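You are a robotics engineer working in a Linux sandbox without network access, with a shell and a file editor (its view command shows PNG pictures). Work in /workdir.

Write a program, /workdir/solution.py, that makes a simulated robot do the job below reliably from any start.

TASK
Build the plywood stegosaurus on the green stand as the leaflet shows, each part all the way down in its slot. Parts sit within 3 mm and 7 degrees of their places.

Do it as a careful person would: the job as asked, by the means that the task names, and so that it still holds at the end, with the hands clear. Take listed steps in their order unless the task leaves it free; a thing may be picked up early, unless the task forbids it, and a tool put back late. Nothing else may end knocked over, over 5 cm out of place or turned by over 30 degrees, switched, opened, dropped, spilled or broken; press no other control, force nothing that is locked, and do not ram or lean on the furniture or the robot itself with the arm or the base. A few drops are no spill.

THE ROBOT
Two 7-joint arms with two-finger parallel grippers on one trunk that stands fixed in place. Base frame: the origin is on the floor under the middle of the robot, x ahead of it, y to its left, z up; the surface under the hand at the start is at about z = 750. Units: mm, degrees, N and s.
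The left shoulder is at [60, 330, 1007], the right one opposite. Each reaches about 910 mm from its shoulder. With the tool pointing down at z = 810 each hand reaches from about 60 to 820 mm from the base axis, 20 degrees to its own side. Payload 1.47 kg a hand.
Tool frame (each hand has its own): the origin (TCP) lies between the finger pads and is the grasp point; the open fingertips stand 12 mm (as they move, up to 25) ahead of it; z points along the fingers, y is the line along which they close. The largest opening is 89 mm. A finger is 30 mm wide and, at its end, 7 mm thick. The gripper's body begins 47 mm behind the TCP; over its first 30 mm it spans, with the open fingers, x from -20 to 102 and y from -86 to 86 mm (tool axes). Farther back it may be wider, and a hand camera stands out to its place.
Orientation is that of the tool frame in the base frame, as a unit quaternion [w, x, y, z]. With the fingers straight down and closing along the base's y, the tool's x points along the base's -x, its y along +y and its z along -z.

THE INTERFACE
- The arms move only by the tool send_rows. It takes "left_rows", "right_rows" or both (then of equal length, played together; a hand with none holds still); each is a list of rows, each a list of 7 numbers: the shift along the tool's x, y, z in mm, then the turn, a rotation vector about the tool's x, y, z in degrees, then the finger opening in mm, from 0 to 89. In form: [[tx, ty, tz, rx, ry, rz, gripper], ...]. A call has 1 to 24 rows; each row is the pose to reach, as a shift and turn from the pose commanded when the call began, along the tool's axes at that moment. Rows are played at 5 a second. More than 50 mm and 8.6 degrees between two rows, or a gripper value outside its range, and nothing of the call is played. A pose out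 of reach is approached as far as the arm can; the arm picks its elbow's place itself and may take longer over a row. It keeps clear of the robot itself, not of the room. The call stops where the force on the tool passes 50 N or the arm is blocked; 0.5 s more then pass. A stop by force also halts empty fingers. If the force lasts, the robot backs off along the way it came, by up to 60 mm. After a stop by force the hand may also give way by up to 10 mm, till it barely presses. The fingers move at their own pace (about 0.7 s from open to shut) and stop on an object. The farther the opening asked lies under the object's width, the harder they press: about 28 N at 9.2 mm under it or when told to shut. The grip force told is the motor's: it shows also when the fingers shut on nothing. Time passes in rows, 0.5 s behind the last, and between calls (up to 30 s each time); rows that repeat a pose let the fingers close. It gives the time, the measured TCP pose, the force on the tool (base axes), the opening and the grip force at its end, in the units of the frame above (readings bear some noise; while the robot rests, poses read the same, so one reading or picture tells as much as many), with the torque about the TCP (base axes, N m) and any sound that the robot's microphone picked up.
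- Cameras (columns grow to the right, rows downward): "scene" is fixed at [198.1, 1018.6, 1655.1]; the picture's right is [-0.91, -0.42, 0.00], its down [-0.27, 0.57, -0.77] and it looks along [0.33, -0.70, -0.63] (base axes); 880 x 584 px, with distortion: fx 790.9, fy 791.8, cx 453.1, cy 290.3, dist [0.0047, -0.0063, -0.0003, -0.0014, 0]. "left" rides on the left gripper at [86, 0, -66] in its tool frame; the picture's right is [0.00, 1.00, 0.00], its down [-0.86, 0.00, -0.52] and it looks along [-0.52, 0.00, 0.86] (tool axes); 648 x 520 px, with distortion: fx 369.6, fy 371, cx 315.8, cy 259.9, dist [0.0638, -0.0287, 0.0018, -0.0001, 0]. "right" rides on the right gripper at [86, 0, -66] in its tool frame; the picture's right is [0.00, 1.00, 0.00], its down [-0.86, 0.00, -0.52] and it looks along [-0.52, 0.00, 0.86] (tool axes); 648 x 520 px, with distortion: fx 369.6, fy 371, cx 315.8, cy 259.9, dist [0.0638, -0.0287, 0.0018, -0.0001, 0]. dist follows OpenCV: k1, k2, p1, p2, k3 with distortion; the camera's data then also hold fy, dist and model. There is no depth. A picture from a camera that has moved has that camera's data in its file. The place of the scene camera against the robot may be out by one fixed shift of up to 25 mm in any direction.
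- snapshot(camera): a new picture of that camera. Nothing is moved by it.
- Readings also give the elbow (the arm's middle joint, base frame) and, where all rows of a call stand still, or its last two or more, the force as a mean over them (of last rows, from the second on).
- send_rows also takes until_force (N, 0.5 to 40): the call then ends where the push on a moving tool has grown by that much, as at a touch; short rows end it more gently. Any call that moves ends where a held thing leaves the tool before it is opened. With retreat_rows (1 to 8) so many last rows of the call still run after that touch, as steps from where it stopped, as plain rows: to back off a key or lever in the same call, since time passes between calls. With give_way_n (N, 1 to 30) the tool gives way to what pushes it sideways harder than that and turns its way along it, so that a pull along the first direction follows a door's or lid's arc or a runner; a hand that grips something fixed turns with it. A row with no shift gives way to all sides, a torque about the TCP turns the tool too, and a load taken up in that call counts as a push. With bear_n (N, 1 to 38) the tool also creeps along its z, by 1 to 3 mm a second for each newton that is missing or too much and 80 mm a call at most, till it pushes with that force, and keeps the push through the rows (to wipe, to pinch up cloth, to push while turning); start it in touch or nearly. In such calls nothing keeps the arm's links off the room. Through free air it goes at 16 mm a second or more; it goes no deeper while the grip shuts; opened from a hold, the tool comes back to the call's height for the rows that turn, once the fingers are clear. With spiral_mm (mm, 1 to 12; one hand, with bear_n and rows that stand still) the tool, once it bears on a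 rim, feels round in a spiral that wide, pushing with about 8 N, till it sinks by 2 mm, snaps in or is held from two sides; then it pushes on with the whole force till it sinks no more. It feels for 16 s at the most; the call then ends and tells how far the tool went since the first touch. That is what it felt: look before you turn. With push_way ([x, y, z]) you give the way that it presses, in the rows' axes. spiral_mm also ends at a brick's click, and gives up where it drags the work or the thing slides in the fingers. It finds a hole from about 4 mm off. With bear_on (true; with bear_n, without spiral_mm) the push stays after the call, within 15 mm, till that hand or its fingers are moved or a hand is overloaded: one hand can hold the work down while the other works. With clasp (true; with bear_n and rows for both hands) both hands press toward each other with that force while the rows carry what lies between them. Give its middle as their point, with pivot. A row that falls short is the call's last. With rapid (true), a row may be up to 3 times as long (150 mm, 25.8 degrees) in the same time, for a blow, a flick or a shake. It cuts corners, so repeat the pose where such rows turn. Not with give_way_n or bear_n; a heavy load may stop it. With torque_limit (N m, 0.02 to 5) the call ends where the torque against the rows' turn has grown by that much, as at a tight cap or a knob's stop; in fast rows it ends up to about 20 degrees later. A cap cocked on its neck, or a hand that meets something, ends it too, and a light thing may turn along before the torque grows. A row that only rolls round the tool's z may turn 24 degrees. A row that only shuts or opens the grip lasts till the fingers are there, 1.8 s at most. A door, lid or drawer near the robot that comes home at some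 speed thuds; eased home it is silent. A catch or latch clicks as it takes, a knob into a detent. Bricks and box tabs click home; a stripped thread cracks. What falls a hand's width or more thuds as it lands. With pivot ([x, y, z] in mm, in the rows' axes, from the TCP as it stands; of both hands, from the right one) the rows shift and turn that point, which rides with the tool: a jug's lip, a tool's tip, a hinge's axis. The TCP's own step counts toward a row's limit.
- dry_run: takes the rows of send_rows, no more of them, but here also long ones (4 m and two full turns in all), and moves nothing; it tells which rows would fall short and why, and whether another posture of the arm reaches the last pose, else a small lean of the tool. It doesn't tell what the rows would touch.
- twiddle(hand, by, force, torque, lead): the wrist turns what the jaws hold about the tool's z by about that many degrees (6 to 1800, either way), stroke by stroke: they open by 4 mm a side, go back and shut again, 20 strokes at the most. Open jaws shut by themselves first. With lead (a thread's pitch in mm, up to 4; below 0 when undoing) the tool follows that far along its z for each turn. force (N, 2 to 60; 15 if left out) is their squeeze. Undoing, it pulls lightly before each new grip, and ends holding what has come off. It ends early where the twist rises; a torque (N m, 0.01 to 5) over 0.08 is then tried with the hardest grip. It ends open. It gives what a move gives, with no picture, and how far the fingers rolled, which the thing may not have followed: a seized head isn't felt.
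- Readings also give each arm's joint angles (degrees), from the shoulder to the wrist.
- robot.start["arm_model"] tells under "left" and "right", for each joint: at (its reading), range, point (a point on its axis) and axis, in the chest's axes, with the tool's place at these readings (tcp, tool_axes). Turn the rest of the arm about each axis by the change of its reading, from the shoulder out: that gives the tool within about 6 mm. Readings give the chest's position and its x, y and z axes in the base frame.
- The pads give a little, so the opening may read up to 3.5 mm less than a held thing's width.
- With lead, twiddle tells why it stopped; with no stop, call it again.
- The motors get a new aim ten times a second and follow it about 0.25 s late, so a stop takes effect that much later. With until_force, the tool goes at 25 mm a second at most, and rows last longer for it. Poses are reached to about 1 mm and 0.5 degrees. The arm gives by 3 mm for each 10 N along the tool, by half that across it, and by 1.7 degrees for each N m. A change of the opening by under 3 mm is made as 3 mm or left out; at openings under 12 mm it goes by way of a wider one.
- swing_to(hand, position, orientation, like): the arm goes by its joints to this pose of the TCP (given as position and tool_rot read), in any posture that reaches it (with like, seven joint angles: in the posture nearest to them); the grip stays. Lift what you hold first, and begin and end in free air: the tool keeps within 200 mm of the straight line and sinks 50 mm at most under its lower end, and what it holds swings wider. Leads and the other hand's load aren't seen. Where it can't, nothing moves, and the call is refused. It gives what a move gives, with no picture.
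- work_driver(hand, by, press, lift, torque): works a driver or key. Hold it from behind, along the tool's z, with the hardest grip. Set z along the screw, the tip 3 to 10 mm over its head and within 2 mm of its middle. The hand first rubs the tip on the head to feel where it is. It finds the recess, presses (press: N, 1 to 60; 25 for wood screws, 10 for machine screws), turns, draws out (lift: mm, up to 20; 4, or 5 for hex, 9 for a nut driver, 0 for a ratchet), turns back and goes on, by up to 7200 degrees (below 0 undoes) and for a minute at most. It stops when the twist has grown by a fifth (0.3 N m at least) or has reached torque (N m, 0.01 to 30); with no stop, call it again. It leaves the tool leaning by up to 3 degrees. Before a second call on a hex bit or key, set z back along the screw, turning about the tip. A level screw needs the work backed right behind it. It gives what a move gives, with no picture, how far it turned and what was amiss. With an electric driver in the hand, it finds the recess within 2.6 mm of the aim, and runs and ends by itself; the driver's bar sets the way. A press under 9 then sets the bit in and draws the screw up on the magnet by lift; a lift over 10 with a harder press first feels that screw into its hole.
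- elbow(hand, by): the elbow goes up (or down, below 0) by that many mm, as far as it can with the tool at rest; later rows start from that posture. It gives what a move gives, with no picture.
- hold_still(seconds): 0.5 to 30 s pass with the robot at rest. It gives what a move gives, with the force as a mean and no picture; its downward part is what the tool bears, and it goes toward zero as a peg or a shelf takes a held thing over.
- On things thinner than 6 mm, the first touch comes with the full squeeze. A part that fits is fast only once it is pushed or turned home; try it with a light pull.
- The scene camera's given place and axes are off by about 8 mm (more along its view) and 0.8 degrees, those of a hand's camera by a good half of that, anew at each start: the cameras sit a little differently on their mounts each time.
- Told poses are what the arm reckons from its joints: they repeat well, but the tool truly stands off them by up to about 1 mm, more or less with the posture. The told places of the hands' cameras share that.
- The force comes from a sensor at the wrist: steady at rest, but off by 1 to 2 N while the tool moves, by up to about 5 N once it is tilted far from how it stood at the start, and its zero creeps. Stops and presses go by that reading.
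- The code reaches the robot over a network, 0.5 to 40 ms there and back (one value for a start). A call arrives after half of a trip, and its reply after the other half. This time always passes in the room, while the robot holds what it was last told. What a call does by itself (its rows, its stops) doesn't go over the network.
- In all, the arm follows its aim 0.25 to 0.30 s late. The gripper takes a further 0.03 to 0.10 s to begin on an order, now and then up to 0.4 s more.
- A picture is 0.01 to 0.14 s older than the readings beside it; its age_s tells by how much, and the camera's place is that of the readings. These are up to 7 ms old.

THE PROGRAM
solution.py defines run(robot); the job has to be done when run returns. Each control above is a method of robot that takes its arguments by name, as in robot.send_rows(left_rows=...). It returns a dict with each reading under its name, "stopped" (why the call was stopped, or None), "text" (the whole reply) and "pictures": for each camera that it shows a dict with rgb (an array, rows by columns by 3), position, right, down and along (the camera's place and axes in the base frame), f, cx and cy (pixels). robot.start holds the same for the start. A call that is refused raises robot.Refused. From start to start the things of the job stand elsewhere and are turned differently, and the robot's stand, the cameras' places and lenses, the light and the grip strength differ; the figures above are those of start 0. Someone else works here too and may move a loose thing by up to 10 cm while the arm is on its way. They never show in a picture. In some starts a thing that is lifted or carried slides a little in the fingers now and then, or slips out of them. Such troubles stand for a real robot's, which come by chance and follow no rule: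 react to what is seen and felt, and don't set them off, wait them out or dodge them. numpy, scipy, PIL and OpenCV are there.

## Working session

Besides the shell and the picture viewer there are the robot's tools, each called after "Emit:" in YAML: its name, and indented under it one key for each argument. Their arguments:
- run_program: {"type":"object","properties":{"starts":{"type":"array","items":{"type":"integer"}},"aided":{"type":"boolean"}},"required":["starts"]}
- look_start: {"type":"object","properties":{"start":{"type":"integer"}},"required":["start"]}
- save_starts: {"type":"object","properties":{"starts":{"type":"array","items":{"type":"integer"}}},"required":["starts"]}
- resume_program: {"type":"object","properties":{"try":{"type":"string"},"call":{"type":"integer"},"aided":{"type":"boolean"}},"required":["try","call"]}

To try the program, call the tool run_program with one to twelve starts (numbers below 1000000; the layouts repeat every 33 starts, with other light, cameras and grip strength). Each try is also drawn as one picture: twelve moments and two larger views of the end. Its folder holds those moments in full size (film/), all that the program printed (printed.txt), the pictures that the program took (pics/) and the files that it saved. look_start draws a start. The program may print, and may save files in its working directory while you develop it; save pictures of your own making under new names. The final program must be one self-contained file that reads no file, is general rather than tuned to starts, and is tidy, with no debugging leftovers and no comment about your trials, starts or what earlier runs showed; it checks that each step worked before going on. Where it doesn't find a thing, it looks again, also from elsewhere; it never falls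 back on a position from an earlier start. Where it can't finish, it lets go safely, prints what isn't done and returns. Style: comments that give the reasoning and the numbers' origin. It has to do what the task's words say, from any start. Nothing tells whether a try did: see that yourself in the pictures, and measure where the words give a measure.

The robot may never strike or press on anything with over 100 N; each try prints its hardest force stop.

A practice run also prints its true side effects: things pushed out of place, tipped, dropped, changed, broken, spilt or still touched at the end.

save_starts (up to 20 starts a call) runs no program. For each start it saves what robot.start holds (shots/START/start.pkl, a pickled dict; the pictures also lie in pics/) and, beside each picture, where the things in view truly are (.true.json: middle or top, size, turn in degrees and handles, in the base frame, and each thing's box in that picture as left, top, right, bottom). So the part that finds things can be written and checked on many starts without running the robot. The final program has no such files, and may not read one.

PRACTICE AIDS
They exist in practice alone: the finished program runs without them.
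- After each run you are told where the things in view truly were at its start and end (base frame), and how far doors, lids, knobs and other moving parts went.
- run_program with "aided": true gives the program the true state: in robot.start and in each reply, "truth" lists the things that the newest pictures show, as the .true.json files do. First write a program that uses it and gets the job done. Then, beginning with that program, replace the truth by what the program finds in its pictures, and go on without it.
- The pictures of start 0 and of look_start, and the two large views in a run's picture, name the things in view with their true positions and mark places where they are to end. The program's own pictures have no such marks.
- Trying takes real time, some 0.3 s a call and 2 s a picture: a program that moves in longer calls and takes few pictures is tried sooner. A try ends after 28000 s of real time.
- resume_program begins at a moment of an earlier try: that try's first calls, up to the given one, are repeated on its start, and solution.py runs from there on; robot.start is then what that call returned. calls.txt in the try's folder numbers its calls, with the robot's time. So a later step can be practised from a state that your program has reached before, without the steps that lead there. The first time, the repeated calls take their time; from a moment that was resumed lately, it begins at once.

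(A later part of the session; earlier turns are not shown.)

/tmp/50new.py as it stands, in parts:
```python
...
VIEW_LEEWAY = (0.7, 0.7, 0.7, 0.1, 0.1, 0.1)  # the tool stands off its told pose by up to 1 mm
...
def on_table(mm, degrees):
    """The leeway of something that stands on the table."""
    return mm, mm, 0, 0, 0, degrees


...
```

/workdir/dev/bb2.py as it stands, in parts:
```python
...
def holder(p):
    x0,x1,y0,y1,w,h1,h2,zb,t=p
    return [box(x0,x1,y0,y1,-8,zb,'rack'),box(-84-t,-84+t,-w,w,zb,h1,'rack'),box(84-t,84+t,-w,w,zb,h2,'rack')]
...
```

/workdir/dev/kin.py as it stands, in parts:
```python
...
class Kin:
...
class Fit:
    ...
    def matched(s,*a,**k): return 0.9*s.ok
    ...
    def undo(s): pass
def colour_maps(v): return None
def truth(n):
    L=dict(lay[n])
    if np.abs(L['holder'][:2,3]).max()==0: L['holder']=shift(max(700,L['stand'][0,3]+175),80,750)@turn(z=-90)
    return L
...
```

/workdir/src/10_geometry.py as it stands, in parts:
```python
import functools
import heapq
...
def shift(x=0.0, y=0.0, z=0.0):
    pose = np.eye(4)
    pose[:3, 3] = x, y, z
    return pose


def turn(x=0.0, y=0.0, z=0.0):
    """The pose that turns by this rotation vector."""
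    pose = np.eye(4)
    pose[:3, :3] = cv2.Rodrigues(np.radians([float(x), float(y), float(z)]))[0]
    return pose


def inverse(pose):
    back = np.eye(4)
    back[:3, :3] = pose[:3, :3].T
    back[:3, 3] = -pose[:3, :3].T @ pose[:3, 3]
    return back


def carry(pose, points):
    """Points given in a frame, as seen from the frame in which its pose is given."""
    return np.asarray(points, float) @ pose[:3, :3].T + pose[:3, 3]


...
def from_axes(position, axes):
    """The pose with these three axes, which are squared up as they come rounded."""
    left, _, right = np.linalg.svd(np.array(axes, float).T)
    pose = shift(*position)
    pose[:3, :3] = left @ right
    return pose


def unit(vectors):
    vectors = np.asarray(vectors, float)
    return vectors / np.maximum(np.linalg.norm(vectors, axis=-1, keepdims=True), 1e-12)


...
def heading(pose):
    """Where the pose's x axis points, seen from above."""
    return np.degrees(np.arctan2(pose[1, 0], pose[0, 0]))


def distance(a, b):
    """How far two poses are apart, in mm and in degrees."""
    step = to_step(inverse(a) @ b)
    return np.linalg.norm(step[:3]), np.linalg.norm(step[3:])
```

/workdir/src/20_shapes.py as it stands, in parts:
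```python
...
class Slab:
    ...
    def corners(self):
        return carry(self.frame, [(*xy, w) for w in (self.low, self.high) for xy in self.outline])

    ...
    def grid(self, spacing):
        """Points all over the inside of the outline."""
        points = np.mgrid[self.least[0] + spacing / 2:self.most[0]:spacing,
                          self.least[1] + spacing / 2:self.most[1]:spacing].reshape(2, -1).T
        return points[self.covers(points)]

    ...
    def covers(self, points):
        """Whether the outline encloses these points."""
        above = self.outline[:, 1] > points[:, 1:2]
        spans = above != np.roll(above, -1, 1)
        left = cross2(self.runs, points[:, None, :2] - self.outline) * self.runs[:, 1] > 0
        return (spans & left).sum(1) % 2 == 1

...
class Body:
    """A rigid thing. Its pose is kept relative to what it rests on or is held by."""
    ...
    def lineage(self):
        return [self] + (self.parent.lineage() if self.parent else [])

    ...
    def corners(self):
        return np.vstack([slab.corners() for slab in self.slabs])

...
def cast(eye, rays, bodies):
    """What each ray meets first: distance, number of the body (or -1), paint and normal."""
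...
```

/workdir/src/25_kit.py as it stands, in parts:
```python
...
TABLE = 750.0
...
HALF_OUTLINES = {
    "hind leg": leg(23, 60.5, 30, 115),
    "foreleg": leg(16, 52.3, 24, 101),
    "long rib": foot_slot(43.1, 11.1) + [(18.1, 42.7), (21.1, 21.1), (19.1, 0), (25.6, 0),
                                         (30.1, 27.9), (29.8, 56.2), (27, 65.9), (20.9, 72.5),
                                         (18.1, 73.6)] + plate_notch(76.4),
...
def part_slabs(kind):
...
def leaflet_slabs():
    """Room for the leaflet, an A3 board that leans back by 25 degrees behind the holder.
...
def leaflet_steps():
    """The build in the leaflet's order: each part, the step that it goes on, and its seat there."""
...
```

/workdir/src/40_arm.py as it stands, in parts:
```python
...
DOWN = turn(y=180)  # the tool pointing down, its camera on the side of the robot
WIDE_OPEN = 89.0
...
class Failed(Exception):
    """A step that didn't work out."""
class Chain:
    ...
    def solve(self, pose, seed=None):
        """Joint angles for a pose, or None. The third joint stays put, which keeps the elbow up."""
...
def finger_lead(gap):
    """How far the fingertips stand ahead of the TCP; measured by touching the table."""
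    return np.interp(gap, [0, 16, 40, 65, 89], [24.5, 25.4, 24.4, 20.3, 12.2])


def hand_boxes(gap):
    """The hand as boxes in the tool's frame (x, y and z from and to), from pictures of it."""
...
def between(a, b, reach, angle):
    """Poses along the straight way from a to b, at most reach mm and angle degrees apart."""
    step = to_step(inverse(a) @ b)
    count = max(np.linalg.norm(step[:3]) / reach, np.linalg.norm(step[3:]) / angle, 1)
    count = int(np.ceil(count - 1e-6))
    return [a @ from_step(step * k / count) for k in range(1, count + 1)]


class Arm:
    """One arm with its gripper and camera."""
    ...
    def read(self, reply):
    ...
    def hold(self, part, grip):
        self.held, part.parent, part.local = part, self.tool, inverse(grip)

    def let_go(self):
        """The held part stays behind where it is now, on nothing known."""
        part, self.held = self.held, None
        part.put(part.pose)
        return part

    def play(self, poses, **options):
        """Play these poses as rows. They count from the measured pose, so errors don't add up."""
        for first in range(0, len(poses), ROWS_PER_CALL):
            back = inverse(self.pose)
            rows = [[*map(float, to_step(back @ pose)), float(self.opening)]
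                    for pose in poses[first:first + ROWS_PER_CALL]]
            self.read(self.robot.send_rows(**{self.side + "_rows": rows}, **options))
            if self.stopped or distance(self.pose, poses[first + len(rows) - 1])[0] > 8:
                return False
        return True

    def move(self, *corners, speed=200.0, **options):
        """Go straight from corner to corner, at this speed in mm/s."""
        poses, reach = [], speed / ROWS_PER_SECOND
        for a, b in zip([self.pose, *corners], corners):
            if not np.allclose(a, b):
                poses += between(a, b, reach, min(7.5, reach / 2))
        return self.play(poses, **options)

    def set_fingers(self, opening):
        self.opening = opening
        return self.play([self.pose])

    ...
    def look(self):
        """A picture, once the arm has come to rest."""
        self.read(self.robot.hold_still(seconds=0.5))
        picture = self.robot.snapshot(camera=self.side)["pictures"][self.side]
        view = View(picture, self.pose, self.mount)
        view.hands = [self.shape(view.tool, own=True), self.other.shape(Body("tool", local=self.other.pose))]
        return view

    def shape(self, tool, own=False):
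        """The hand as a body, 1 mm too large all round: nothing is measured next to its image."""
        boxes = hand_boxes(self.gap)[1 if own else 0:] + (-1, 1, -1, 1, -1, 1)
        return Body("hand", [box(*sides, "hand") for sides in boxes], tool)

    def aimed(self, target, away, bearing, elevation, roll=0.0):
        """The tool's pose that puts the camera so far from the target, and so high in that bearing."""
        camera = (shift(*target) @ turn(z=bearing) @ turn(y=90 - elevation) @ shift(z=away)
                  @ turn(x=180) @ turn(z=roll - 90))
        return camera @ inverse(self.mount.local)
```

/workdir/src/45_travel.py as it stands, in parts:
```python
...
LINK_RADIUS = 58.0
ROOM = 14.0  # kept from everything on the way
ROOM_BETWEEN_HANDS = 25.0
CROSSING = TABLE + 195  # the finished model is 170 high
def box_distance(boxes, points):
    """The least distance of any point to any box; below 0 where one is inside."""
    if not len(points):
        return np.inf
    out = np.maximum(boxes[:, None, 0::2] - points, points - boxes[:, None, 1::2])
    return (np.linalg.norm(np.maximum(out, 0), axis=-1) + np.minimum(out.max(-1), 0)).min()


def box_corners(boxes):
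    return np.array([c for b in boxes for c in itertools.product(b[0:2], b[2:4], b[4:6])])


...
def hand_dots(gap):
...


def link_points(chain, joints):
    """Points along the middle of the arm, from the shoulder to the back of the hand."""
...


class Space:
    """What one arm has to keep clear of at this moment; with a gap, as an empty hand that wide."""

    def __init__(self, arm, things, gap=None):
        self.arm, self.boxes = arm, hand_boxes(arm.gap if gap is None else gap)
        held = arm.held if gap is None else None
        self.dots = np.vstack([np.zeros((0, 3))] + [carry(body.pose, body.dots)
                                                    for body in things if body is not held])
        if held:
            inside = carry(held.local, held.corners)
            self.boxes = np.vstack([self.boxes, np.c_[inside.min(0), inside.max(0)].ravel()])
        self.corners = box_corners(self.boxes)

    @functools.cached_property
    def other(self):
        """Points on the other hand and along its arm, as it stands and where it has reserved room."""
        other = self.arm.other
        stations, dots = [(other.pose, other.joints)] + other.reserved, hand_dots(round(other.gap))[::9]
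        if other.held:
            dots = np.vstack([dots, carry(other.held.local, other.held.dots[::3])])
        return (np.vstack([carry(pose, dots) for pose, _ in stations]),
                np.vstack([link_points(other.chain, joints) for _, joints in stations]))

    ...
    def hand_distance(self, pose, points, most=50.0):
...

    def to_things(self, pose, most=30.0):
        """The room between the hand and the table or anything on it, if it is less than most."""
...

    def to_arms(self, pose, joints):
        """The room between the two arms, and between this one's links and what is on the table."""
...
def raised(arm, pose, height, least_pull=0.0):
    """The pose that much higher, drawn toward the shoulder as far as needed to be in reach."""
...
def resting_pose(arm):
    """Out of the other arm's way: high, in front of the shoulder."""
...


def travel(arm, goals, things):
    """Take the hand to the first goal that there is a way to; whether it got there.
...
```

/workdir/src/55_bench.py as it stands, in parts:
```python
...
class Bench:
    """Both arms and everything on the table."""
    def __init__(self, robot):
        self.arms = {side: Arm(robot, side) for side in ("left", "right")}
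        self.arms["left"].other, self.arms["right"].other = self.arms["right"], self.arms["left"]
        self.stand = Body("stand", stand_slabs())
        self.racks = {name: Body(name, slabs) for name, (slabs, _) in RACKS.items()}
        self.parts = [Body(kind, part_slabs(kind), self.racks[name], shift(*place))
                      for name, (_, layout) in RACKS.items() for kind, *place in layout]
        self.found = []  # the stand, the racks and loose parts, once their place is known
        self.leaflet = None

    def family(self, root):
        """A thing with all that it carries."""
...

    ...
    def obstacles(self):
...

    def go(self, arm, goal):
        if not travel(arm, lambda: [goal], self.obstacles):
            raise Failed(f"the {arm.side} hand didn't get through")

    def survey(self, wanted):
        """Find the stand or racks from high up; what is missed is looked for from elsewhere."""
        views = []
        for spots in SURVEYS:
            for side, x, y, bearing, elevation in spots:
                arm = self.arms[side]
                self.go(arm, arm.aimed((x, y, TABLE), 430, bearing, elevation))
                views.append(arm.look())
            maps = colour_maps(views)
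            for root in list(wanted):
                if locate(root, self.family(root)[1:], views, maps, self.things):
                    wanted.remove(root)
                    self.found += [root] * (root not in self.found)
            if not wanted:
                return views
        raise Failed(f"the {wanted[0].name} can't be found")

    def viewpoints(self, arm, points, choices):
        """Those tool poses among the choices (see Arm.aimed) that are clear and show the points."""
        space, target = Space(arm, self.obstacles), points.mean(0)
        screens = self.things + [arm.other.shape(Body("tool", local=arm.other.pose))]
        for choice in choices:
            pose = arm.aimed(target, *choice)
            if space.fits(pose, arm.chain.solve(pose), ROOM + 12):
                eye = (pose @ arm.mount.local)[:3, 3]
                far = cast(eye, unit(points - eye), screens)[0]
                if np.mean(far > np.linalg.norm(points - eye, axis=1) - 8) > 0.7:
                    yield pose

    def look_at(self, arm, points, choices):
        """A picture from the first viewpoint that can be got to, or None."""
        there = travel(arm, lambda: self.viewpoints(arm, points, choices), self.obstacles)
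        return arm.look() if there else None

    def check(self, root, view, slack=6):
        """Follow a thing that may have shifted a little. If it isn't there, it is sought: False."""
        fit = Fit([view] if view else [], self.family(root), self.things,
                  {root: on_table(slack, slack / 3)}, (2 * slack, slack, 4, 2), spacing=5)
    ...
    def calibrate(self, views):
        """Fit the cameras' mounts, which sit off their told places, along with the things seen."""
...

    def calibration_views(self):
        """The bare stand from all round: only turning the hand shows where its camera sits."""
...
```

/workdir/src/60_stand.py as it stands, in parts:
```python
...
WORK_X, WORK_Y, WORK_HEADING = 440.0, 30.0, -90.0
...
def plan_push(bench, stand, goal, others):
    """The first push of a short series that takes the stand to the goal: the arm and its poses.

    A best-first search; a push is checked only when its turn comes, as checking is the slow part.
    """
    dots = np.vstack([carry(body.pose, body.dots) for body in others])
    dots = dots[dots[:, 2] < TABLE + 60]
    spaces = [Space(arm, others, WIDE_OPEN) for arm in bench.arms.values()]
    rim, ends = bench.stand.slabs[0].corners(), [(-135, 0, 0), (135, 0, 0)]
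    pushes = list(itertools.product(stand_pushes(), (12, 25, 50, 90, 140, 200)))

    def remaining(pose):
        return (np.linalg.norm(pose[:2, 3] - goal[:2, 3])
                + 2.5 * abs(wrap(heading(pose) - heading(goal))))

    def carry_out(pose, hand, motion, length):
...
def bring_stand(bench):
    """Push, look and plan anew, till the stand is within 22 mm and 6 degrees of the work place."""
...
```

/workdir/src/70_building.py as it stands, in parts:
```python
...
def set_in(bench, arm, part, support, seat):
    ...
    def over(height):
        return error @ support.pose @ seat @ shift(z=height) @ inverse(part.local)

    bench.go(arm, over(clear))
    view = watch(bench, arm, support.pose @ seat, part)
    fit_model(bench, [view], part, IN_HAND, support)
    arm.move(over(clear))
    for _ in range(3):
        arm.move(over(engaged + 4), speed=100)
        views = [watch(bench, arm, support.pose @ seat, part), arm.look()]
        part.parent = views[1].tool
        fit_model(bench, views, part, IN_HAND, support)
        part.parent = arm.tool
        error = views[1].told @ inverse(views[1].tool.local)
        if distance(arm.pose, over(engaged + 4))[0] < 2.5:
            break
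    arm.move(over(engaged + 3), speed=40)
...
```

```bash
cd /workdir && python3 - <<'EOF'
p='/workdir/src/55_bench.py'; s=open(p).read()
s=s.replace('''        self.found = []  # the stand, the racks and loose parts, once their place is known
        self.leaflet = None
''','''        self.parts.append(Body("skull", part_slabs("skull")))  # it isn't always in its groove
        self.found = []  # the stand, the racks and loose parts, once their place is known
        self.leaflet = None
''')
s=s.replace('''    def go(self, arm, goal):
''','''    def holder(self, part):
        return next((arm for arm in self.arms.values() if arm.held is part), None)

    def nearest_arms(self, point):
        return sorted(self.arms.values(), key=lambda arm: np.linalg.norm(arm.chain.shoulder - point))

    def lose(self, part):
        """The part is no longer known to be anywhere; its pose tells where to begin to look."""
        part.put(part.pose)
        self.found = [root for root in self.found if root is not part]

    def go(self, arm, goal):
''')
old=s[s.index("                self.go(arm, arm.aimed((x, y, TABLE)"):s.index("            maps = colour_maps(views)")]
new='''                if travel(arm, lambda: [arm.aimed((x, y, TABLE), 430, bearing, elevation)], self.obstacles):
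                    views.append(arm.look())
'''
s=s.replace(old,new)
old=s[s.index("    def viewpoints("):s.index("    def look_at(")]
new='''    def viewpoints(self, arm, points, choices):
        """Clear tool poses for these choices (see Arm.aimed); first those that show most points."""
        space, target, poor = Space(arm, self.obstacles), points.mean(0), []
        screens = [body for body in self.things if body is not arm.held]
        screens.append(arm.other.shape(Body("tool", local=arm.other.pose)))
        for choice in choices:
            pose = arm.aimed(target, *choice)
            joints = arm.chain.solve(pose)
            if (joints is not None and space.to_things(pose) > ROOM + 12
                    and space.to_arms(pose, joints) > ROOM_BETWEEN_HANDS + 12):
                eye = (pose @ arm.mount.local)[:3, 3]
                far = cast(eye, unit(points - eye), screens)[0]
                shown = np.mean(far > np.linalg.norm(points - eye, axis=1) - 8)
                if shown > 0.7:
                    yield pose
                else:
                    poor.append((shown, pose))
        yield from (pose for _, pose in sorted(poor, key=lambda view: -view[0]))

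'''
s=s.replace(old,new)
open(p,'w').write(s)

p='/workdir/src/45_travel.py'; s=open(p).read()
old=s[s.index('    """What one arm has to keep clear'):s.index("    @functools.cached_property\n    def other")]
new='''    """What one arm, with what it holds, has to keep clear of at this moment."""

    def __init__(self, arm, things):
        self.arm, self.boxes = arm, hand_boxes(arm.gap)
        self.dots = np.vstack([np.zeros((0, 3))] + [carry(body.pose, body.dots)
                                                    for body in things if body is not arm.held])
        if arm.held:
            inside = carry(arm.held.local, arm.held.corners)
            self.boxes = np.vstack([self.boxes, np.c_[inside.min(0), inside.max(0)].ravel()])
        self.corners = box_corners(self.boxes)

    def opened(self, gap):
        """The same space for an empty hand that is open this far."""
        space = copy.copy(self)
        space.boxes = hand_boxes(gap)
        space.corners = box_corners(space.boxes)
        return space

    def around(self, point):
        """Forget what a hand at this point can't touch, which makes checks faster."""
        self.dots = self.dots[np.linalg.norm(self.dots - point, axis=1) < 230]
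        return self

'''
s=s.replace(old,new)
s=s.replace('''    return np.array([c for b in boxes for c in itertools.product(b[0:2], b[2:4], b[4:6])])''','''    return boxes[:, list(itertools.product((0, 1), (2, 3), (4, 5)))].reshape(-1, 3)''')
open(p,'w').write(s)
p='/workdir/src/60_stand.py'; s=open(p).read()
s=s.replace("Space(arm, others, WIDE_OPEN)","Space(arm, others).opened(WIDE_OPEN)")
open(p,'w').write(s)
p='/workdir/src/10_geometry.py'; s=open(p).read()
s=s.replace("import functools","import copy\nimport functools")
open(p,'w').write(s)
EOF
cat > src/65_grasping.py <<'EOF'


# ----------------------------------------------------------------------------------------------
# Choosing grips. A part goes into the model held by its faces, from above. One that can't be taken
# like that, as it lies flat, is taken by its rim and handed to the other hand.
# ----------------------------------------------------------------------------------------------

UP = np.array([0.0, 0.0, 1.0])
# The fingers open by this much more than a part's width: to come down round it, and to let go.
WAY_IN, WAY_OUT = 15.0, 9.0
PAD = np.mgrid[-14:15:2, 0:1, -29:0:2].reshape(3, -1).T  # the end of a pad, 4 mm^2 a point
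TILTS = (0, 10, -10, 20, -20, 30, -30, 40, -40)


class Grip:
    """A way to hold a part: the fingertips' pose in its frame, and its width between them."""

    def __init__(self, tips, width):
        self.tips, self.width = tips, width
        self.tool = tips @ shift(z=-finger_lead(width))

    def both_ways(self):
        """With the camera on the one side or on the other."""
        return [Grip(self.tips @ turn(z=half), self.width) for half in (180, 0)]


def thickness(part):
    return np.ptp(part.corners[:, 1])


def pad_area(part, tips):
    return 4 * part.slabs[0].covers(carry(tips, PAD)[:, [0, 2]]).sum()


def top_grips(part, tilt):
    """Grips on the faces from above, with the hand tilted so far in the part's plane; best first.

    What counts is the area under the pads, and that they are near the middle. The spots beside the
    middle are for ribs and rings, whose tops end up only 3 to 7 mm above the backbone's.
    """
    outline, grips = part.slabs[0].outline, []
    top = outline[np.abs(outline[:, 0]) < 40, 1].max()
    for x, depth in itertools.product((0, 10, -10, 20.5, -20.5, 23, -23, 26, -26), range(8, 33, 2)):
        tips = shift(x, 0, top - depth) @ turn(y=tilt) @ DOWN
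        area = pad_area(part, tips)
        if area > 90:
            grips.append((min(area, 550) - 8 * abs(x) - 2 * depth, Grip(tips, thickness(part))))
    return [grip for _, grip in sorted(grips, key=lambda rated: -rated[0])]


def face_grips(part):
    """Grips on the faces from all round, for a part that leans on something."""
    rim = part.slabs[0].lifted(part.slabs[0].rim(2), [0])
    for angle in range(0, 360, 15):
        frame = turn(y=angle) @ DOWN
        across, _, along = carry(inverse(frame), rim).T
        for x, depth in itertools.product(np.arange(across.min(), across.max(), 8), (18, 12)):
            tips = frame @ shift(x, 0, along[np.abs(across - x) < 15].min(initial=999) + depth)
            if pad_area(part, tips) > 110:
                yield Grip(tips, thickness(part))


def pinch(rim):
    """What closing pads meet of these rim points (fingertips' frame): from and to along y.

    None if it would squirt out: where the two touches aren't opposite within 12 degrees, or where
    the rim runs on outward past a pad's edge.
    """
    inside, beside = (rim[(np.abs(rim[:, 0]) < 15 + more) & (rim[:, 2] < more - 0.5)] for more in (0, 2))
    if not len(inside):
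        return None
    low, high = inside[:, 1].min(), inside[:, 1].max()
    first, second = inside[inside[:, 1] < low + 0.4, 0], inside[inside[:, 1] > high - 0.4, 0]
    skew = max(first.min() - second.max(), second.min() - first.max())
    steady = skew < 0.2 * (high - low) and np.ptp(beside[:, 1]) < high - low + 1.2
    return (low, high) if steady and 12 < high - low < WIDE_OPEN - WAY_IN else None


def rim_grips(part):
    """Grips across the rim from the part's upper face, the fingertips level with its lower one."""
    rim = part.slabs[0].lifted(part.slabs[0].rim(1), [0])
    facing = turn(x=90 * np.sign(part.pose[2, 1]))
    for tilt, angle in itertools.product((0, 15, -15, 30, -30), range(0, 180, 15)):
        frame = facing @ turn(z=angle)
        across = carry(inverse(frame), rim)[:, 0]
        depth = thickness(part) / 2 - 0.3 - 15 * abs(np.sin(np.radians(tilt)))
        for x in np.arange(max(across.min(), -110) - 12, min(across.max(), 110) + 12, 3):
            tips = frame @ shift(x, 0, depth) @ turn(y=tilt)
            span = pinch(carry(inverse(tips), rim))
            if span:
                yield Grip(tips @ shift(y=np.mean(span)), span[1] - span[0])


def way_out(tool):
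    """The steepest way along which open fingers slide off what lies between them."""
    return unit(UP - tool[2, 1] * tool[:3, 1])


def leaned(arm, part, lean):
    """The part's pose if it leans by so many degrees toward the arm, about its foot."""
    toward = np.sign(carry(inverse(part.pose), arm.chain.shoulder)[1])
    return part.pose @ turn(x=-toward * lean)


def coming_in(arm, part, grip, lean):
    """Where the open hand comes down: leaning, but with the part midway between its pads."""
    taken, pad = leaned(arm, part, lean) @ grip.tips, (0, 0, -10)
    return shift(*(carry(part.pose @ grip.tips, pad) - carry(taken, pad))) @ taken @ inverse(grip.tips) @ grip.tool


def gets_at(space, tool, width, room):
    """Whether the open hand has this much room all the way down to this pose."""
    space, way = space.opened(width + WAY_IN), way_out(tool)
    return tool[2, 2] < -0.4 and all(space.to_things(shift(*(way * back)) @ tool, 5) > room
                                     for back in (0, 12, 30, 55))


def reaches(arm, *poses):
    """Whether the arm can go straight through these poses."""
    joints = arm.chain.solve(poses[0])
    for a, b in zip(poses, poses[1:]):
        for pose in between(a, b, 100, 25):
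            joints = None if joints is None else arm.chain.solve(pose, joints)
    return joints is not None


def can_lift(arm, tool):
    lifted = shift(*(35 * way_out(tool))) @ tool
    return reaches(arm, tool, lifted, raised(arm, lifted, 120))


def can_lower(arm, tool):
    return reaches(arm, tool, shift(z=120) @ tool)


def ways_round(part, pose, seat):
    """All but the backbone and the skull fit either way round; the lesser turn comes first."""
    return sorted((seat, seat @ turn(z=180)) if part.name in HALF_OUTLINES else (seat,),
                  key=lambda put: distance(pose, put)[1])


def seat_space(bench, arm, part, seat):
    """The space for the hand as it lets go of the part in its seat."""
    others = [body for body in bench.obstacles if body is not part]
    return Space(arm, others).around(seat[:3, 3]).opened(thickness(part) + WAY_OUT)


def direct_grip(bench, arm, part, seat):
    """A grip that suits both where the part is and its seat, with the lean that it takes; or None.

    The upright hand reaches 715 mm. Farther off it tilts in the part's plane, which the part
    doesn't notice, and only if that won't do does it make the part lean.
    """
    here, there = Space(arm, bench.obstacles).around(part.middle), seat_space(bench, arm, part, seat)
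    slants = sorted(itertools.product((0, 2, 4, 6, 8, 10), TILTS), key=lambda s: 12 * s[0] + abs(s[1]))
    grips = functools.cache(lambda tilt: [grip.both_ways() for grip in top_grips(part, tilt)])
    for room, (lean, tilt), put, side in itertools.product((2.5, 1.0), slants, ways_round(part, part.pose, seat), (0, 1)):
        for rank, grip in enumerate(both[side] for both in grips(tilt)):
            tool = coming_in(arm, part, grip, lean)
            if rank == 0 and not reaches(arm, shift(*(30 * unit(arm.chain.shoulder - tool[:3, 3]))) @ tool):
                break
            if there.to_things(put @ grip.tool, 5) > room and gets_at(here, tool, grip.width, room):
                if can_lift(arm, tool) and can_lower(arm, put @ grip.tool):
                    return grip, lean
                break
    return None


def seat_grips(bench, arm, part, seat):
    """The grips with which this arm could set the part in, each as for either way round."""
    there, grips = seat_space(bench, arm, part, seat), []
    for tilt, put, side in itertools.product(TILTS, ways_round(part, seat, seat), (0, 1)):
        clear = [grip for grip in (both.both_ways()[side] for both in top_grips(part, tilt))
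                 if there.to_things(put @ grip.tool, 5) > 2]
        if clear and can_lower(arm, put @ clear[0].tool):
            grips += [(rank + abs(tilt) / 3, grip) for rank, grip in enumerate(clear)][::2]
    return [grip for _, grip in sorted(grips, key=lambda rated: rated[0])]


def second_grips(part, tool, width, grips):
    """Those of the grips that the other hand can take while one holds the part at this tool pose."""
    dots = np.vstack([carry(tool, hand_dots(round(gap))) for gap in (width, width + WAY_OUT)])
    boxes = hand_boxes(thickness(part) + WAY_IN)
    dots = dots[np.linalg.norm(dots - tool[:3, 3], axis=1) < 150]
    for grip in grips:
        if grip.tool[:3, 2] @ tool[:3, 2] < 0.5:
            seen = carry(inverse(grip.tool), dots)
            seen = seen[(np.abs(seen[:, :2]) < (120, 70)).all(1)]
            if box_distance(boxes[4:5], seen) > 3 and box_distance(boxes, seen) > 3:
                yield grip


def first_grip(bench, arm, part, seat):
    """Any grip that gets the part up, if possible one that leaves room for the other hand; or None."""
    others = [body for body in bench.obstacles if body is not part]
    here, beside = (Space(arm, things).around(part.middle) for things in (bench.obstacles, others))
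    wanted, fallback = seat_grips(bench, arm.other, part, seat), None
    middle = part.slabs[0].lifted(part.slabs[0].grid(3), [0]).mean(0)
    grips = sorted(itertools.chain(face_grips(part), rim_grips(part)),
                   key=lambda grip: np.linalg.norm(grip.tips[:3, 3] - middle) + 150 * (part.pose @ grip.tool)[2, 2])
    for room, grip in ((room, grip) for room in (2.5, 1.0) for both in grips for grip in both.both_ways()):
        # The fingertips may come down to what the part lies on, so the room is measured higher up.
        tool = part.pose @ grip.tool
        high = shift(*(way_out(tool) * (room + 0.5))) @ tool
        if (gets_at(here, high, grip.width, room) and beside.opened(grip.width + 1).to_things(high, 5) > 0.7
                and can_lift(arm, tool)):
            if next(second_grips(part, grip.tool, grip.width, wanted), None):
                return grip, 0
            fallback = fallback or (grip, 0)
    return fallback
EOF
cat > src/70_handling.py <<'EOF'


# ----------------------------------------------------------------------------------------------
# Taking a part, handing it over and laying it down
# ----------------------------------------------------------------------------------------------

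# How far a part may be off (mm along, degrees about its x, y and z) ...
IN_RACK = (3, 0.3, 0.1, 2, 0.1, 0.5)  # in a groove
IN_HAND = (3, 0.5, 3, 0.4, 3, 0.4)  # between the pads, by its faces
BY_RIM = (3, 2, 3, 5, 5, 5)  # between the pads, by its rim
IN_SLOT = (0.5, 0.5, 0.5, 1, 1, 1)  # in the model, since it was last seen
JUST_SET = (1, 1, 4, 2, 3, 2)  # in the model, when it is first seen there


def face_on(arm, pose, aways, elevations, slants):
    """Choices of view onto the face of an upright part, from the arm's own side first."""
    toward = np.sign(carry(inverse(pose), arm.chain.shoulder)[1])
    choices = [(abs(slant) / 20 + 2 * (side < 0) + high + far,
                (away, heading(pose) + 90 * toward * side + slant, elevation, 180))
               for far, away in enumerate(aways) for high, elevation in enumerate(elevations)
               for side in (1, -1) for size in slants for slant in {size, -size}]
    return [choice for _, choice in sorted(choices)]


def sight(bench, arm, part):
    """Make sure of a part that should stand in a rack or in the model."""
    root = part.lineage()[-1]
    upper = part.dots[part.dots[:, 2] > 0.4 * part.corners[:, 2].max()][::5]
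    view = bench.look_at(arm, carry(part.pose, upper), face_on(arm, part.pose, (230, 290), (48, 58, 68), (0, 25, 50)))
    if not bench.check(root, view):
        raise Failed(f"the {root.name} had to be found anew")
    leeway = JUST_SET if root is bench.stand else IN_RACK
    fit = Fit([view], bench.family(root), bench.things, {root: on_table(1, 0.3), part: leeway})
    if fit.matched(part) < 0.4:
        fit.undo()
        bench.lose(part)
        raise Failed(f"the {part.name} isn't where it should be")


def take(bench, part, seat):
    """Pick a part up from wherever it is; the arm that then holds it."""
    arms = bench.nearest_arms(part.middle)
    if part.parent is None:
        search(bench, part)
    else:
        sight(bench, arms[0], part)
    for planner, arm in itertools.product((direct_grip, first_grip), bench.nearest_arms(part.middle)):
        plan = planner(bench, arm, part, seat)
        if plan:
            pick(bench, arm, part, *plan)
            return arm
    raise Failed(f"there is no way to grip the {part.name}")


def pick(bench, arm, part, grip, lean):
    root, tool = part.lineage()[-1], coming_in(arm, part, grip, lean)
    way, space = way_out(tool), Space(arm, bench.obstacles).opened(WIDE_OPEN)
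    rise = ((carry(part.pose, part.corners) - (part.pose @ grip.tips)[:3, 3]) @ way).max() + 20
    while rise < 120 and space.to_things(shift(*(way * rise)) @ tool) < 10:
        rise += 5
    above = shift(*(way * rise))

    # A last look from just above: nothing may have been shifted while the hand was on its way.
    bench.go(arm, above @ tool)
    arm.set_fingers(WIDE_OPEN)
    if root is part:
        recheck(bench, part, arm.look())
    elif not bench.check(root, arm.look(), slack=3):
        raise Failed(f"the {root.name} had to be found anew")
    tool, taken = coming_in(arm, part, grip, lean), leaned(arm, part, lean) @ grip.tool

    arm.set_fingers(grip.width + WAY_IN)
    arm.move(shift(*(way * (rise - 15))) @ tool, until_force=8)
    if feel_to(arm, tool, (5, 7)) < 2.5:
        arm.move(*[taken] * (lean > 0), speed=40)
        arm.set_fingers(0)
    if abs(arm.gap - grip.width) > 3 + 0.15 * grip.width:
        arm.set_fingers(grip.width + WAY_IN)
        arm.move(above @ tool, speed=100)
        raise Failed(f"the fingers missed the {part.name}")

    # The backbone has no play in its holder, which a lean tips up: both are drawn in till they
    # stand upright within reach. Each degree of lean was good for 3 mm.
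    if root is bench.racks["holder"] and lean > 2:
        drawn = shift(*(3 * lean * unit((tool[:3, 2] - (part.pose @ grip.tool)[:3, 2]) * (-1, -1, 0))))
        root.local = drawn @ root.local
        taken = part.pose @ grip.tool
        arm.move(taken, speed=20)
    bench.lose(part)
    arm.hold(part, grip.tool)
    arm.move(shift(*(15 * (UP if root is part else way_out(taken)))) @ taken, speed=40)


def feel_to(arm, goal, forces):
    """Creep to the goal, trying with each of these forces in turn; how many mm short it stays."""
    for force in forces:
        if arm.move(goal, speed=25, until_force=force):
            break
    return distance(arm.pose, goal)[0]


def fit_held(arm, views, scene, bodies=(), free=()):
    """Fit the held part in the hand, along with other things; the share of it that matches.

    If it has slid in the fingers, the fit is begun from other places in its own plane too.
    """
    part = arm.held
    leeway = IN_HAND if abs(part.local[1, 1]) > 0.9 else BY_RIM
    part.parent = next((view.tool for view in views if view.mount is arm.mount), arm.tool)
    free = {**dict(free), **{view.tool: VIEW_LEEWAY for view in views}, part: leeway}
    fit = Fit(views, [*bodies, part], scene, free, (10, 6, 3, 2))
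    if fit.matched(part) < 0.65:
        best, pad = (fit.matched(part), part.local), shift(*carry(inverse(fit.before[-1]), (0, 0, 15)))
        for x, z, angle in itertools.product((0, 7, -7), (0, -7, -14), (0, 14, -14, 28, -28)):
            part.local = fit.before[-1] @ pad @ shift(x, 0, z) @ turn(y=angle) @ inverse(pad)
            trial = Fit(views, [part], scene, {part: 2 * np.array(leeway)}, (9, 5, 2), spacing=5)
            best = max(best, (trial.matched(part), part.local), key=lambda result: result[0])
        part.local = best[1]
        fit = Fit(views, [*bodies, part], scene, free, (4, 2))
    share = fit.matched(part)
    part.parent = arm.tool
    return share


def meetings(bench, giver, grip):
    """Poses of the held part in which both hands get at it, pointing down and at each other."""
    part, taker = giver.held, giver.other
    first, second = inverse(part.local)[:3, 2], grip.tool[:3, 2]
    across = unit(first - second) * np.sign(giver.chain.shoulder[1])
    down = unit(np.cross(np.cross(across, first + second + 0.05 * grip.tool[:3, 0]), across))
    level = inverse(from_axes(grip.tips[:3, 3], [np.cross(across, down), -across, -down]))
    spaces = Space(giver, bench.obstacles), Space(taker, bench.obstacles[:-1])
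    # Behind the model first, where there is bare table below.
    for x, pitch, roll, yaw in itertools.product((WORK_X + 130, WORK_X + 60, WORK_X), (0, -30, -60),
                                                 (0, 20, -20), (0, 25, -25)):
        pose = shift(x, WORK_Y, TABLE + 270) @ turn(z=yaw) @ turn(y=pitch) @ turn(x=roll) @ level
        tools = pose @ inverse(part.local), pose @ grip.tool
        if all(reaches(space.arm, tool @ shift(z=-80), tool) and space.to_things(tool) > ROOM + 10
               for space, tool in zip(spaces, tools)):
            links = [link_points(arm.chain, arm.chain.solve(tool)) for arm, tool in zip((giver, taker), tools)]
            if cdist(*links).min() > 2 * LINK_RADIUS + ROOM_BETWEEN_HANDS:
                yield pose


def hand_over(bench, giver, seat):
    """The other hand takes the part with a grip that suits its seat; that arm."""
    part, taker = giver.held, giver.other
    wanted = seat_grips(bench, taker, part, seat)

    def grips():
        return second_grips(part, inverse(part.local), giver.gap, wanted)

    bench.go(taker, resting_pose(taker))
    giver.move(raised(giver, giver.pose, max(CROSSING - giver.pose[2, 3], 0)))
    fit_held(giver, [giver.look()], bench.things)
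    grip, pose = next(((grip, pose) for grip in itertools.islice(grips(), 12)
                       for pose in meetings(bench, giver, grip)), (None, None))
    if grip is None:
        lay_down(bench, giver)
        raise Failed(f"the {part.name} can't be handed over as it is held")
    bench.go(giver, pose @ inverse(part.local))
    taker.set_fingers(WIDE_OPEN)
    bench.go(taker, part.pose @ grip.tool @ shift(z=-80))
    taker.set_fingers(grip.width + 2 * WAY_IN)
    for back in (45, 30):
        taker.move(part.pose @ grip.tool @ shift(z=-back), speed=80, until_force=8)
        fit_held(giver, [giver.look(), taker.look()], bench.things)
    taker.set_fingers(grip.width + WAY_IN)
    if feel_to(taker, part.pose @ grip.tool, (5,)) < 2.5:
        taker.set_fingers(0)
    if abs(taker.gap - grip.width) > 3:
        taker.set_fingers(grip.width + WAY_IN)
        taker.move(taker.pose @ shift(z=-80), speed=100)
        raise Failed(f"the {taker.side} hand missed the {part.name}")
    taker.hold(giver.let_go(), grip.tool)
    giver.set_fingers(min(giver.gap + WAY_OUT, WIDE_OPEN))
    giver.move(giver.pose @ shift(z=-15), speed=40)
    giver.move(giver.pose @ shift(z=-65))
    bench.go(giver, resting_pose(giver))
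    return taker


def lay_down(bench, arm):
    """Put the held part on the bare table, as flat as the grip allows."""
    part, space = arm.held, Space(arm, bench.obstacles)
    slant = 45 if abs(part.local[1, 1]) > 0.9 else 0
    spots = itertools.product(range(360, 700, 40), range(-440, 560, 40))
    for (x, y), yaw in itertools.product(sorted(spots, key=lambda spot: np.hypot(*(arm.pose[:2, 3] - spot))),
                                         (180, 90, -90)):
        tool = turn(z=yaw) @ DOWN @ turn(x=slant)
        tool = shift(x, y, TABLE + 1 - carry(tool, space.corners)[:, 2].min()) @ tool
        above = shift(z=25) @ tool
        if (space.hand_distance(tool, space.dots) > 45 and can_lower(arm, tool)
                and travel(arm, lambda: [above], bench.obstacles)):
            feel_to(arm, tool, (4,))
            arm.let_go()
            arm.set_fingers(min(arm.gap + 2 * WAY_IN, WIDE_OPEN))
            arm.move(arm.pose @ shift(z=-40), shift(z=40) @ arm.pose @ shift(z=-40), speed=80)
            return
    raise Failed(f"there is no room to lay the {part.name} down")
EOF
git mv -k src/70_building.py /tmp/ 2>/dev/null; mv src/70_building.py /tmp/70_building_old.py
cat > src/75_building.py <<'EOF'


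# ----------------------------------------------------------------------------------------------
# Setting a part in. The hand's own camera sees it edge on, the other hand's sees its face.
# ----------------------------------------------------------------------------------------------

# How far above its seat a part first meets its slot. Ribs and rings reach it with their cheeks.
ENGAGED = {"hind leg": 11, "foreleg": 11, "backbone": 29, "skull": 16}


def seat_error(part, seat):
    """How far a part is from its seat, in mm and degrees."""
    return distance(ways_round(part, part.local, seat)[0], part.local)


def release_height(bench, arm, seat):
    """How near to this seat the part can be brought as it is held, or None if not near enough.

    The slots are half a millimetre wider than the plywood, so a part sinks the rest by itself.
    """
    part = arm.held
    tool, space = seat @ inverse(part.local), seat_space(bench, arm, part, seat)
    if abs(part.local[1, 1]) < 0.9 or not can_lower(arm, tool):
        return None
    return next((height for height in (0.3, 1.5, 3, 5) if space.to_things(shift(z=height) @ tool, 5) > 0.8), None)


def turn_to_suit(bench, arm, seat):
    """Whether the held part can be set in; one that fits either way round is counted as it suits."""
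    part = arm.held
    choices = [(release_height(bench, arm, put), put) for put in ways_round(part, part.pose, seat)]
    choices = [choice for choice in choices if choice[0] is not None]
    if choices:
        part.local = part.local @ inverse(min(choices, key=lambda choice: choice[0])[1]) @ seat
    return bool(choices)


def watch(bench, arm, seat):
    """The other hand's view of the held part's face, as it will hang over its seat."""
    part = arm.held
    lower = part.dots[np.abs(part.dots[:, 0]) < 25] if part.name == "backbone" else part.dots
    lower = lower[lower[:, 2] < np.median(lower[:, 2])][::3]
    aways = (330, 380) if part.name == "backbone" else (260, 300, 350)
    view = bench.look_at(arm.other, carry(seat @ shift(z=30), lower),
                         face_on(arm.other, seat, aways, (30, 40, 50), (20, 40, 60)))
    if view is None:
        raise Failed(f"the {arm.other.side} hand gets no view of the {part.name}'s slot")
    return view


def loose_joints(bench, part, support):
    """The frames of the model that may have given a little, each with its leeway."""
    bodies = bench.family(bench.stand)[1:] if part.name == "backbone" else support.lineage()[:-1]
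    return {bench.stand: on_table(2, 0.5), **{body: IN_SLOT for body in bodies}}


def set_in(bench, arm, support, seat):
    """Bring the held part over its seat, line it up by sight, lower it and let go."""
    part, model = arm.held, bench.family(bench.stand)
    engaged, error = ENGAGED.get(part.name, 27), np.eye(4)
    top = max(carry(body.pose, body.corners)[:, 2].max() for body in model)
    clear = max(top + 15 - (support.pose @ seat)[2, 3], engaged + 15)

    def over(height):
        return error @ support.pose @ seat @ shift(z=height) @ inverse(part.local)

    def measure(*views):
        if not bench.check(bench.stand, views[0], slack=4):
            raise Failed("the stand had to be found anew")
        if fit_held(arm, views, bench.things, model, loose_joints(bench, part, support)) < 0.35:
            raise Failed(f"the {part.name} doesn't show in the hand")
        if release_height(bench, arm, support.pose @ seat) is None:
            raise Failed(f"the {part.name} has slid too far in the fingers")
        return views[-1].told @ inverse(views[-1].tool.local)

    bench.go(arm, over(clear))
    arm.reserve(over(0), over(clear / 2), over(clear + 60))
    measure(watch(bench, arm, support.pose @ seat))
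    arm.move(over(clear))
    for _ in range(4):
        arm.move(over(engaged + 4), speed=100, until_force=None)
        error = measure(arm.other.look(), arm.look())
        if distance(arm.pose, over(engaged + 4))[0] < 2.5:
            arm.move(over(engaged + 3), speed=40)
            if lower(arm, over, release_height(bench, arm, support.pose @ seat), engaged):
                break
    else:
        arm.move(over(clear), speed=100)
        raise Failed(f"the {part.name} doesn't go into its slot")

    # It is let go only once it is seen to be in the model.
    error = measure(arm.other.look(), arm.look())
    if distance(inverse(error) @ part.pose, support.pose @ seat)[0] > 7:
        arm.move(shift(z=clear) @ arm.pose, speed=60)
        raise Failed(f"the {part.name} has missed its slot")
    arm.let_go().put(support.pose @ seat, support)
    arm.set_fingers(thickness(part) + WAY_OUT)
    arm.move(shift(z=45) @ arm.pose, speed=80)
    views = [arm.other.look(), arm.look()]
    free = {**loose_joints(bench, part, support), **{view.tool: VIEW_LEEWAY for view in views}, part: JUST_SET}
    if Fit(views, model + [part], bench.things, free, (10, 6, 3, 2)).matched(part) < 0.35:
        bench.lose(part)
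        raise Failed(f"the {part.name} isn't in its slot")


def lower(arm, over, height, engaged):
    """Lower the part to that height over its seat; False if it is stopped at the slot's mouth.

    The force reading is off by 1 to 2 N in motion, so a light stop is tried again a little harder.
    """
    for force in (5, 7, 12):
        arm.move(over(height), speed=20, until_force=force)
        left = arm.pose[2, 3] - over(height)[2, 3]
        if left < 1.2 or (left > engaged - 6 and force > 5):
            break
    return left < 3
EOF
python3 - <<'EOF'
p='/workdir/src/40_arm.py'; s=open(p).read()
s=s.replace('''    def play(self, poses, **options):''','''    def reserve(self, *poses):
        stations = [(pose, self.chain.solve(pose, self.joints)) for pose in poses]
        self.reserved = [station for station in stations if station[1] is not None]

    def play(self, poses, **options):''')
s=s.replace('''        self.opening = opening
        return self.play([self.pose])''','''        if opening != self.opening:
            self.opening = opening
            self.play([self.pose])''')
open(p,'w').write(s)
p='/workdir/src/75_building.py'; s=open(p).read()
s=s.replace(", speed=100, until_force=None)",", speed=100)")
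open(p,'w').write(s)
EOF
cat > src/80_run.py <<'EOF'


# ----------------------------------------------------------------------------------------------
# The job
# ----------------------------------------------------------------------------------------------

ATTEMPTS = 8


def prepare(bench):
    bench.calibrate(bench.survey([bench.stand, *bench.racks.values()]))
    bench.leaflet = Body("leaflet", leaflet_slabs(), local=bench.racks["holder"].pose)
    bring_stand(bench)
    bench.calibrate(bench.calibration_views())


def is_home(part, support, seat):
    """Within 3 mm and 7 degrees is asked; the rest is a margin for the measurement."""
    apart, askew = seat_error(part, seat)
    return part.parent is support and apart < 2.2 and askew < 5


def fit_part(bench, part, support, seat):
    """One step of the leaflet. Whatever goes wrong, the part is looked for and tried again."""
    for _ in range(ATTEMPTS):
        try:
            arm = bench.holder(part) or take(bench, part, support.pose @ seat)
            if not turn_to_suit(bench, arm, support.pose @ seat):
                arm = hand_over(bench, arm, support.pose @ seat)
            if turn_to_suit(bench, arm, support.pose @ seat):
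                set_in(bench, arm, support, seat)
            if is_home(part, support, seat):
                return
        except Failed as trouble:
            print(f"{trouble}; trying again")
        finally:
            for arm in bench.arms.values():
                arm.reserved = []
    raise Failed(f"the {part.name} is not in its place")
EOF
cat > dev/kin1.py <<'EOF'
exec(open('/workdir/dev/kin.py').read())
import traceback
def recheck(*a): pass
def search(bench,part):
    if part not in bench.found: bench.found.append(part)
def one(n,steps=20):
    global TRUTH,out,built,b,r
    TRUTH=truth(n); r=Kin(n); b=Bench(r); out=[]; t0=time.time(); built=[]
    r.thick=lambda h: WIDTH[0]
    b.parts[-1].local=TRUTH['plate rack']@shift(-10,-80,8)
    try:
        prepare(b); b.found.append(b.parts[-1])
        for kind,on,seat in leaflet_steps()[:steps]:
            sup=b.stand if on is None else built[on]
            part=[p for p in b.parts if p.name==kind and p not in built][0]
            fit_part(b,part,sup,seat); built.append(part)
    except Failed as e: out.append(f'FAILED {len(built)} {e} '+' '.join(f'{f.name}:{f.lineno}' for f in traceback.extract_tb(e.__traceback__)[1:]))
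    print(n,out,r.calls,r.pics,'%.0fs sim, %.0fs cpu'%(r.t,time.time()-t0),flush=True)
WIDTH=[5]; VERB=os.environ.get('V')
_pick=pick
def pick(bench,arm,part,grip,lean):
    WIDTH[0]=grip.width
    if VERB: print('  pick',part.name,arm.side,grip.tips[:3,3],grip.tips[:3,2],grip.tips[:3,0],'w %.0f'%grip.width,'lean',lean,'t %.0f'%r.t)
    if lean>2: out.append(f'{part.name} lean {lean}')
    _pick(bench,arm,part,grip,lean); WIDTH[0]=thickness(part)
_ho=hand_over
def hand_over(bench,giver,seat):
    out.append('HO '+giver.held.name); return _ho(bench,giver,seat)
if __name__=='__main__':
    for n in map(int,sys.argv[1:]): one(n)
EOF
export OMP_NUM_THREADS=1; V=1 python3 dev/kin1.py 4 2>&1 | tail -40
```

```text
  pick hind leg left [ 0.  0. 93.] [ 0.17  0.   -0.98] [0.98 0.   0.17] w 5 lean 0 t 178
  pick foreleg left [ 0.  0. 79.] [ 0.  0. -1.] [1. 0. 0.] w 5 lean 0 t 220
  pick backbone left [ 0.    0.   45.89] [ 0.34  0.   -0.94] [0.94 0.   0.34] w 5 lean 0 t 270
  pick long rib left [-20.5   0.   44.4] [ 0.17  0.   -0.98] [0.98 0.   0.17] w 5 lean 0 t 316
  pick plain rib left [-20.5   0.   35.4] [ 0.  0. -1.] [1. 0. 0.] w 5 lean 0 t 364
  pick plain rib left [20.5  0.  35.4] [ 0.  0. -1.] [1. 0. 0.] w 5 lean 0 t 404
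  pick short rib left [20.5  0.  28.4] [ 0.  0. -1.] [1. 0. 0.] w 5 lean 0 t 451
  pick short rib left [20.5  0.  26.4] [ 0.  0. -1.] [1. 0. 0.] w 5 lean 0 t 499
  pick wide ring left [20.5  0.  15.3] [ 0.  0. -1.] [1. 0. 0.] w 5 lean 0 t 539
  pick wide ring left [20.5  0.  11.3] [ 0.  0. -1.] [1. 0. 0.] w 5 lean 0 t 588
  pick narrow ring left [20.5  0.  13.3] [ 0.  0. -1.] [1. 0. 0.] w 5 lean 0 t 628
  pick spikes left [ 0.   0.  25.2] [ 0.  0. -1.] [1. 0. 0.] w 5 lean 0 t 666
  pick spikes left [ 0.   0.  23.2] [ 0.  0. -1.] [1. 0. 0.] w 5 lean 0 t 704
  pick large plate right [ 0.  0. 28.] [ 0.  0. -1.] [1. 0. 0.] w 5 lean 0 t 740
  pick large plate right [ 0.  0. 28.] [ 0.  0. -1.] [1. 0. 0.] w 5 lean 0 t 781
  pick small plate right [ 0.  0. 28.] [ 0.  0. -1.] [1. 0. 0.] w 5 lean 0 t 818
  pick small plate right [ 0.  0. 28.] [ 0.  0. -1.] [1. 0. 0.] w 5 lean 0 t 861
  pick small plate right [ 0.  0. 28.] [ 0.  0. -1.] [1. 0. 0.] w 5 lean 0 t 901
  pick small plate right [ 0.  0. 28.] [ 0.  0. -1.] [1. 0. 0.] w 5 lean 0 t 944
  pick skull right [ 0.  0. 10.] [ 0.  0. -1.] [1. 0. 0.] w 16 lean 0 t 979
4 [] 700 198 1011s sim, 23s cpu
```

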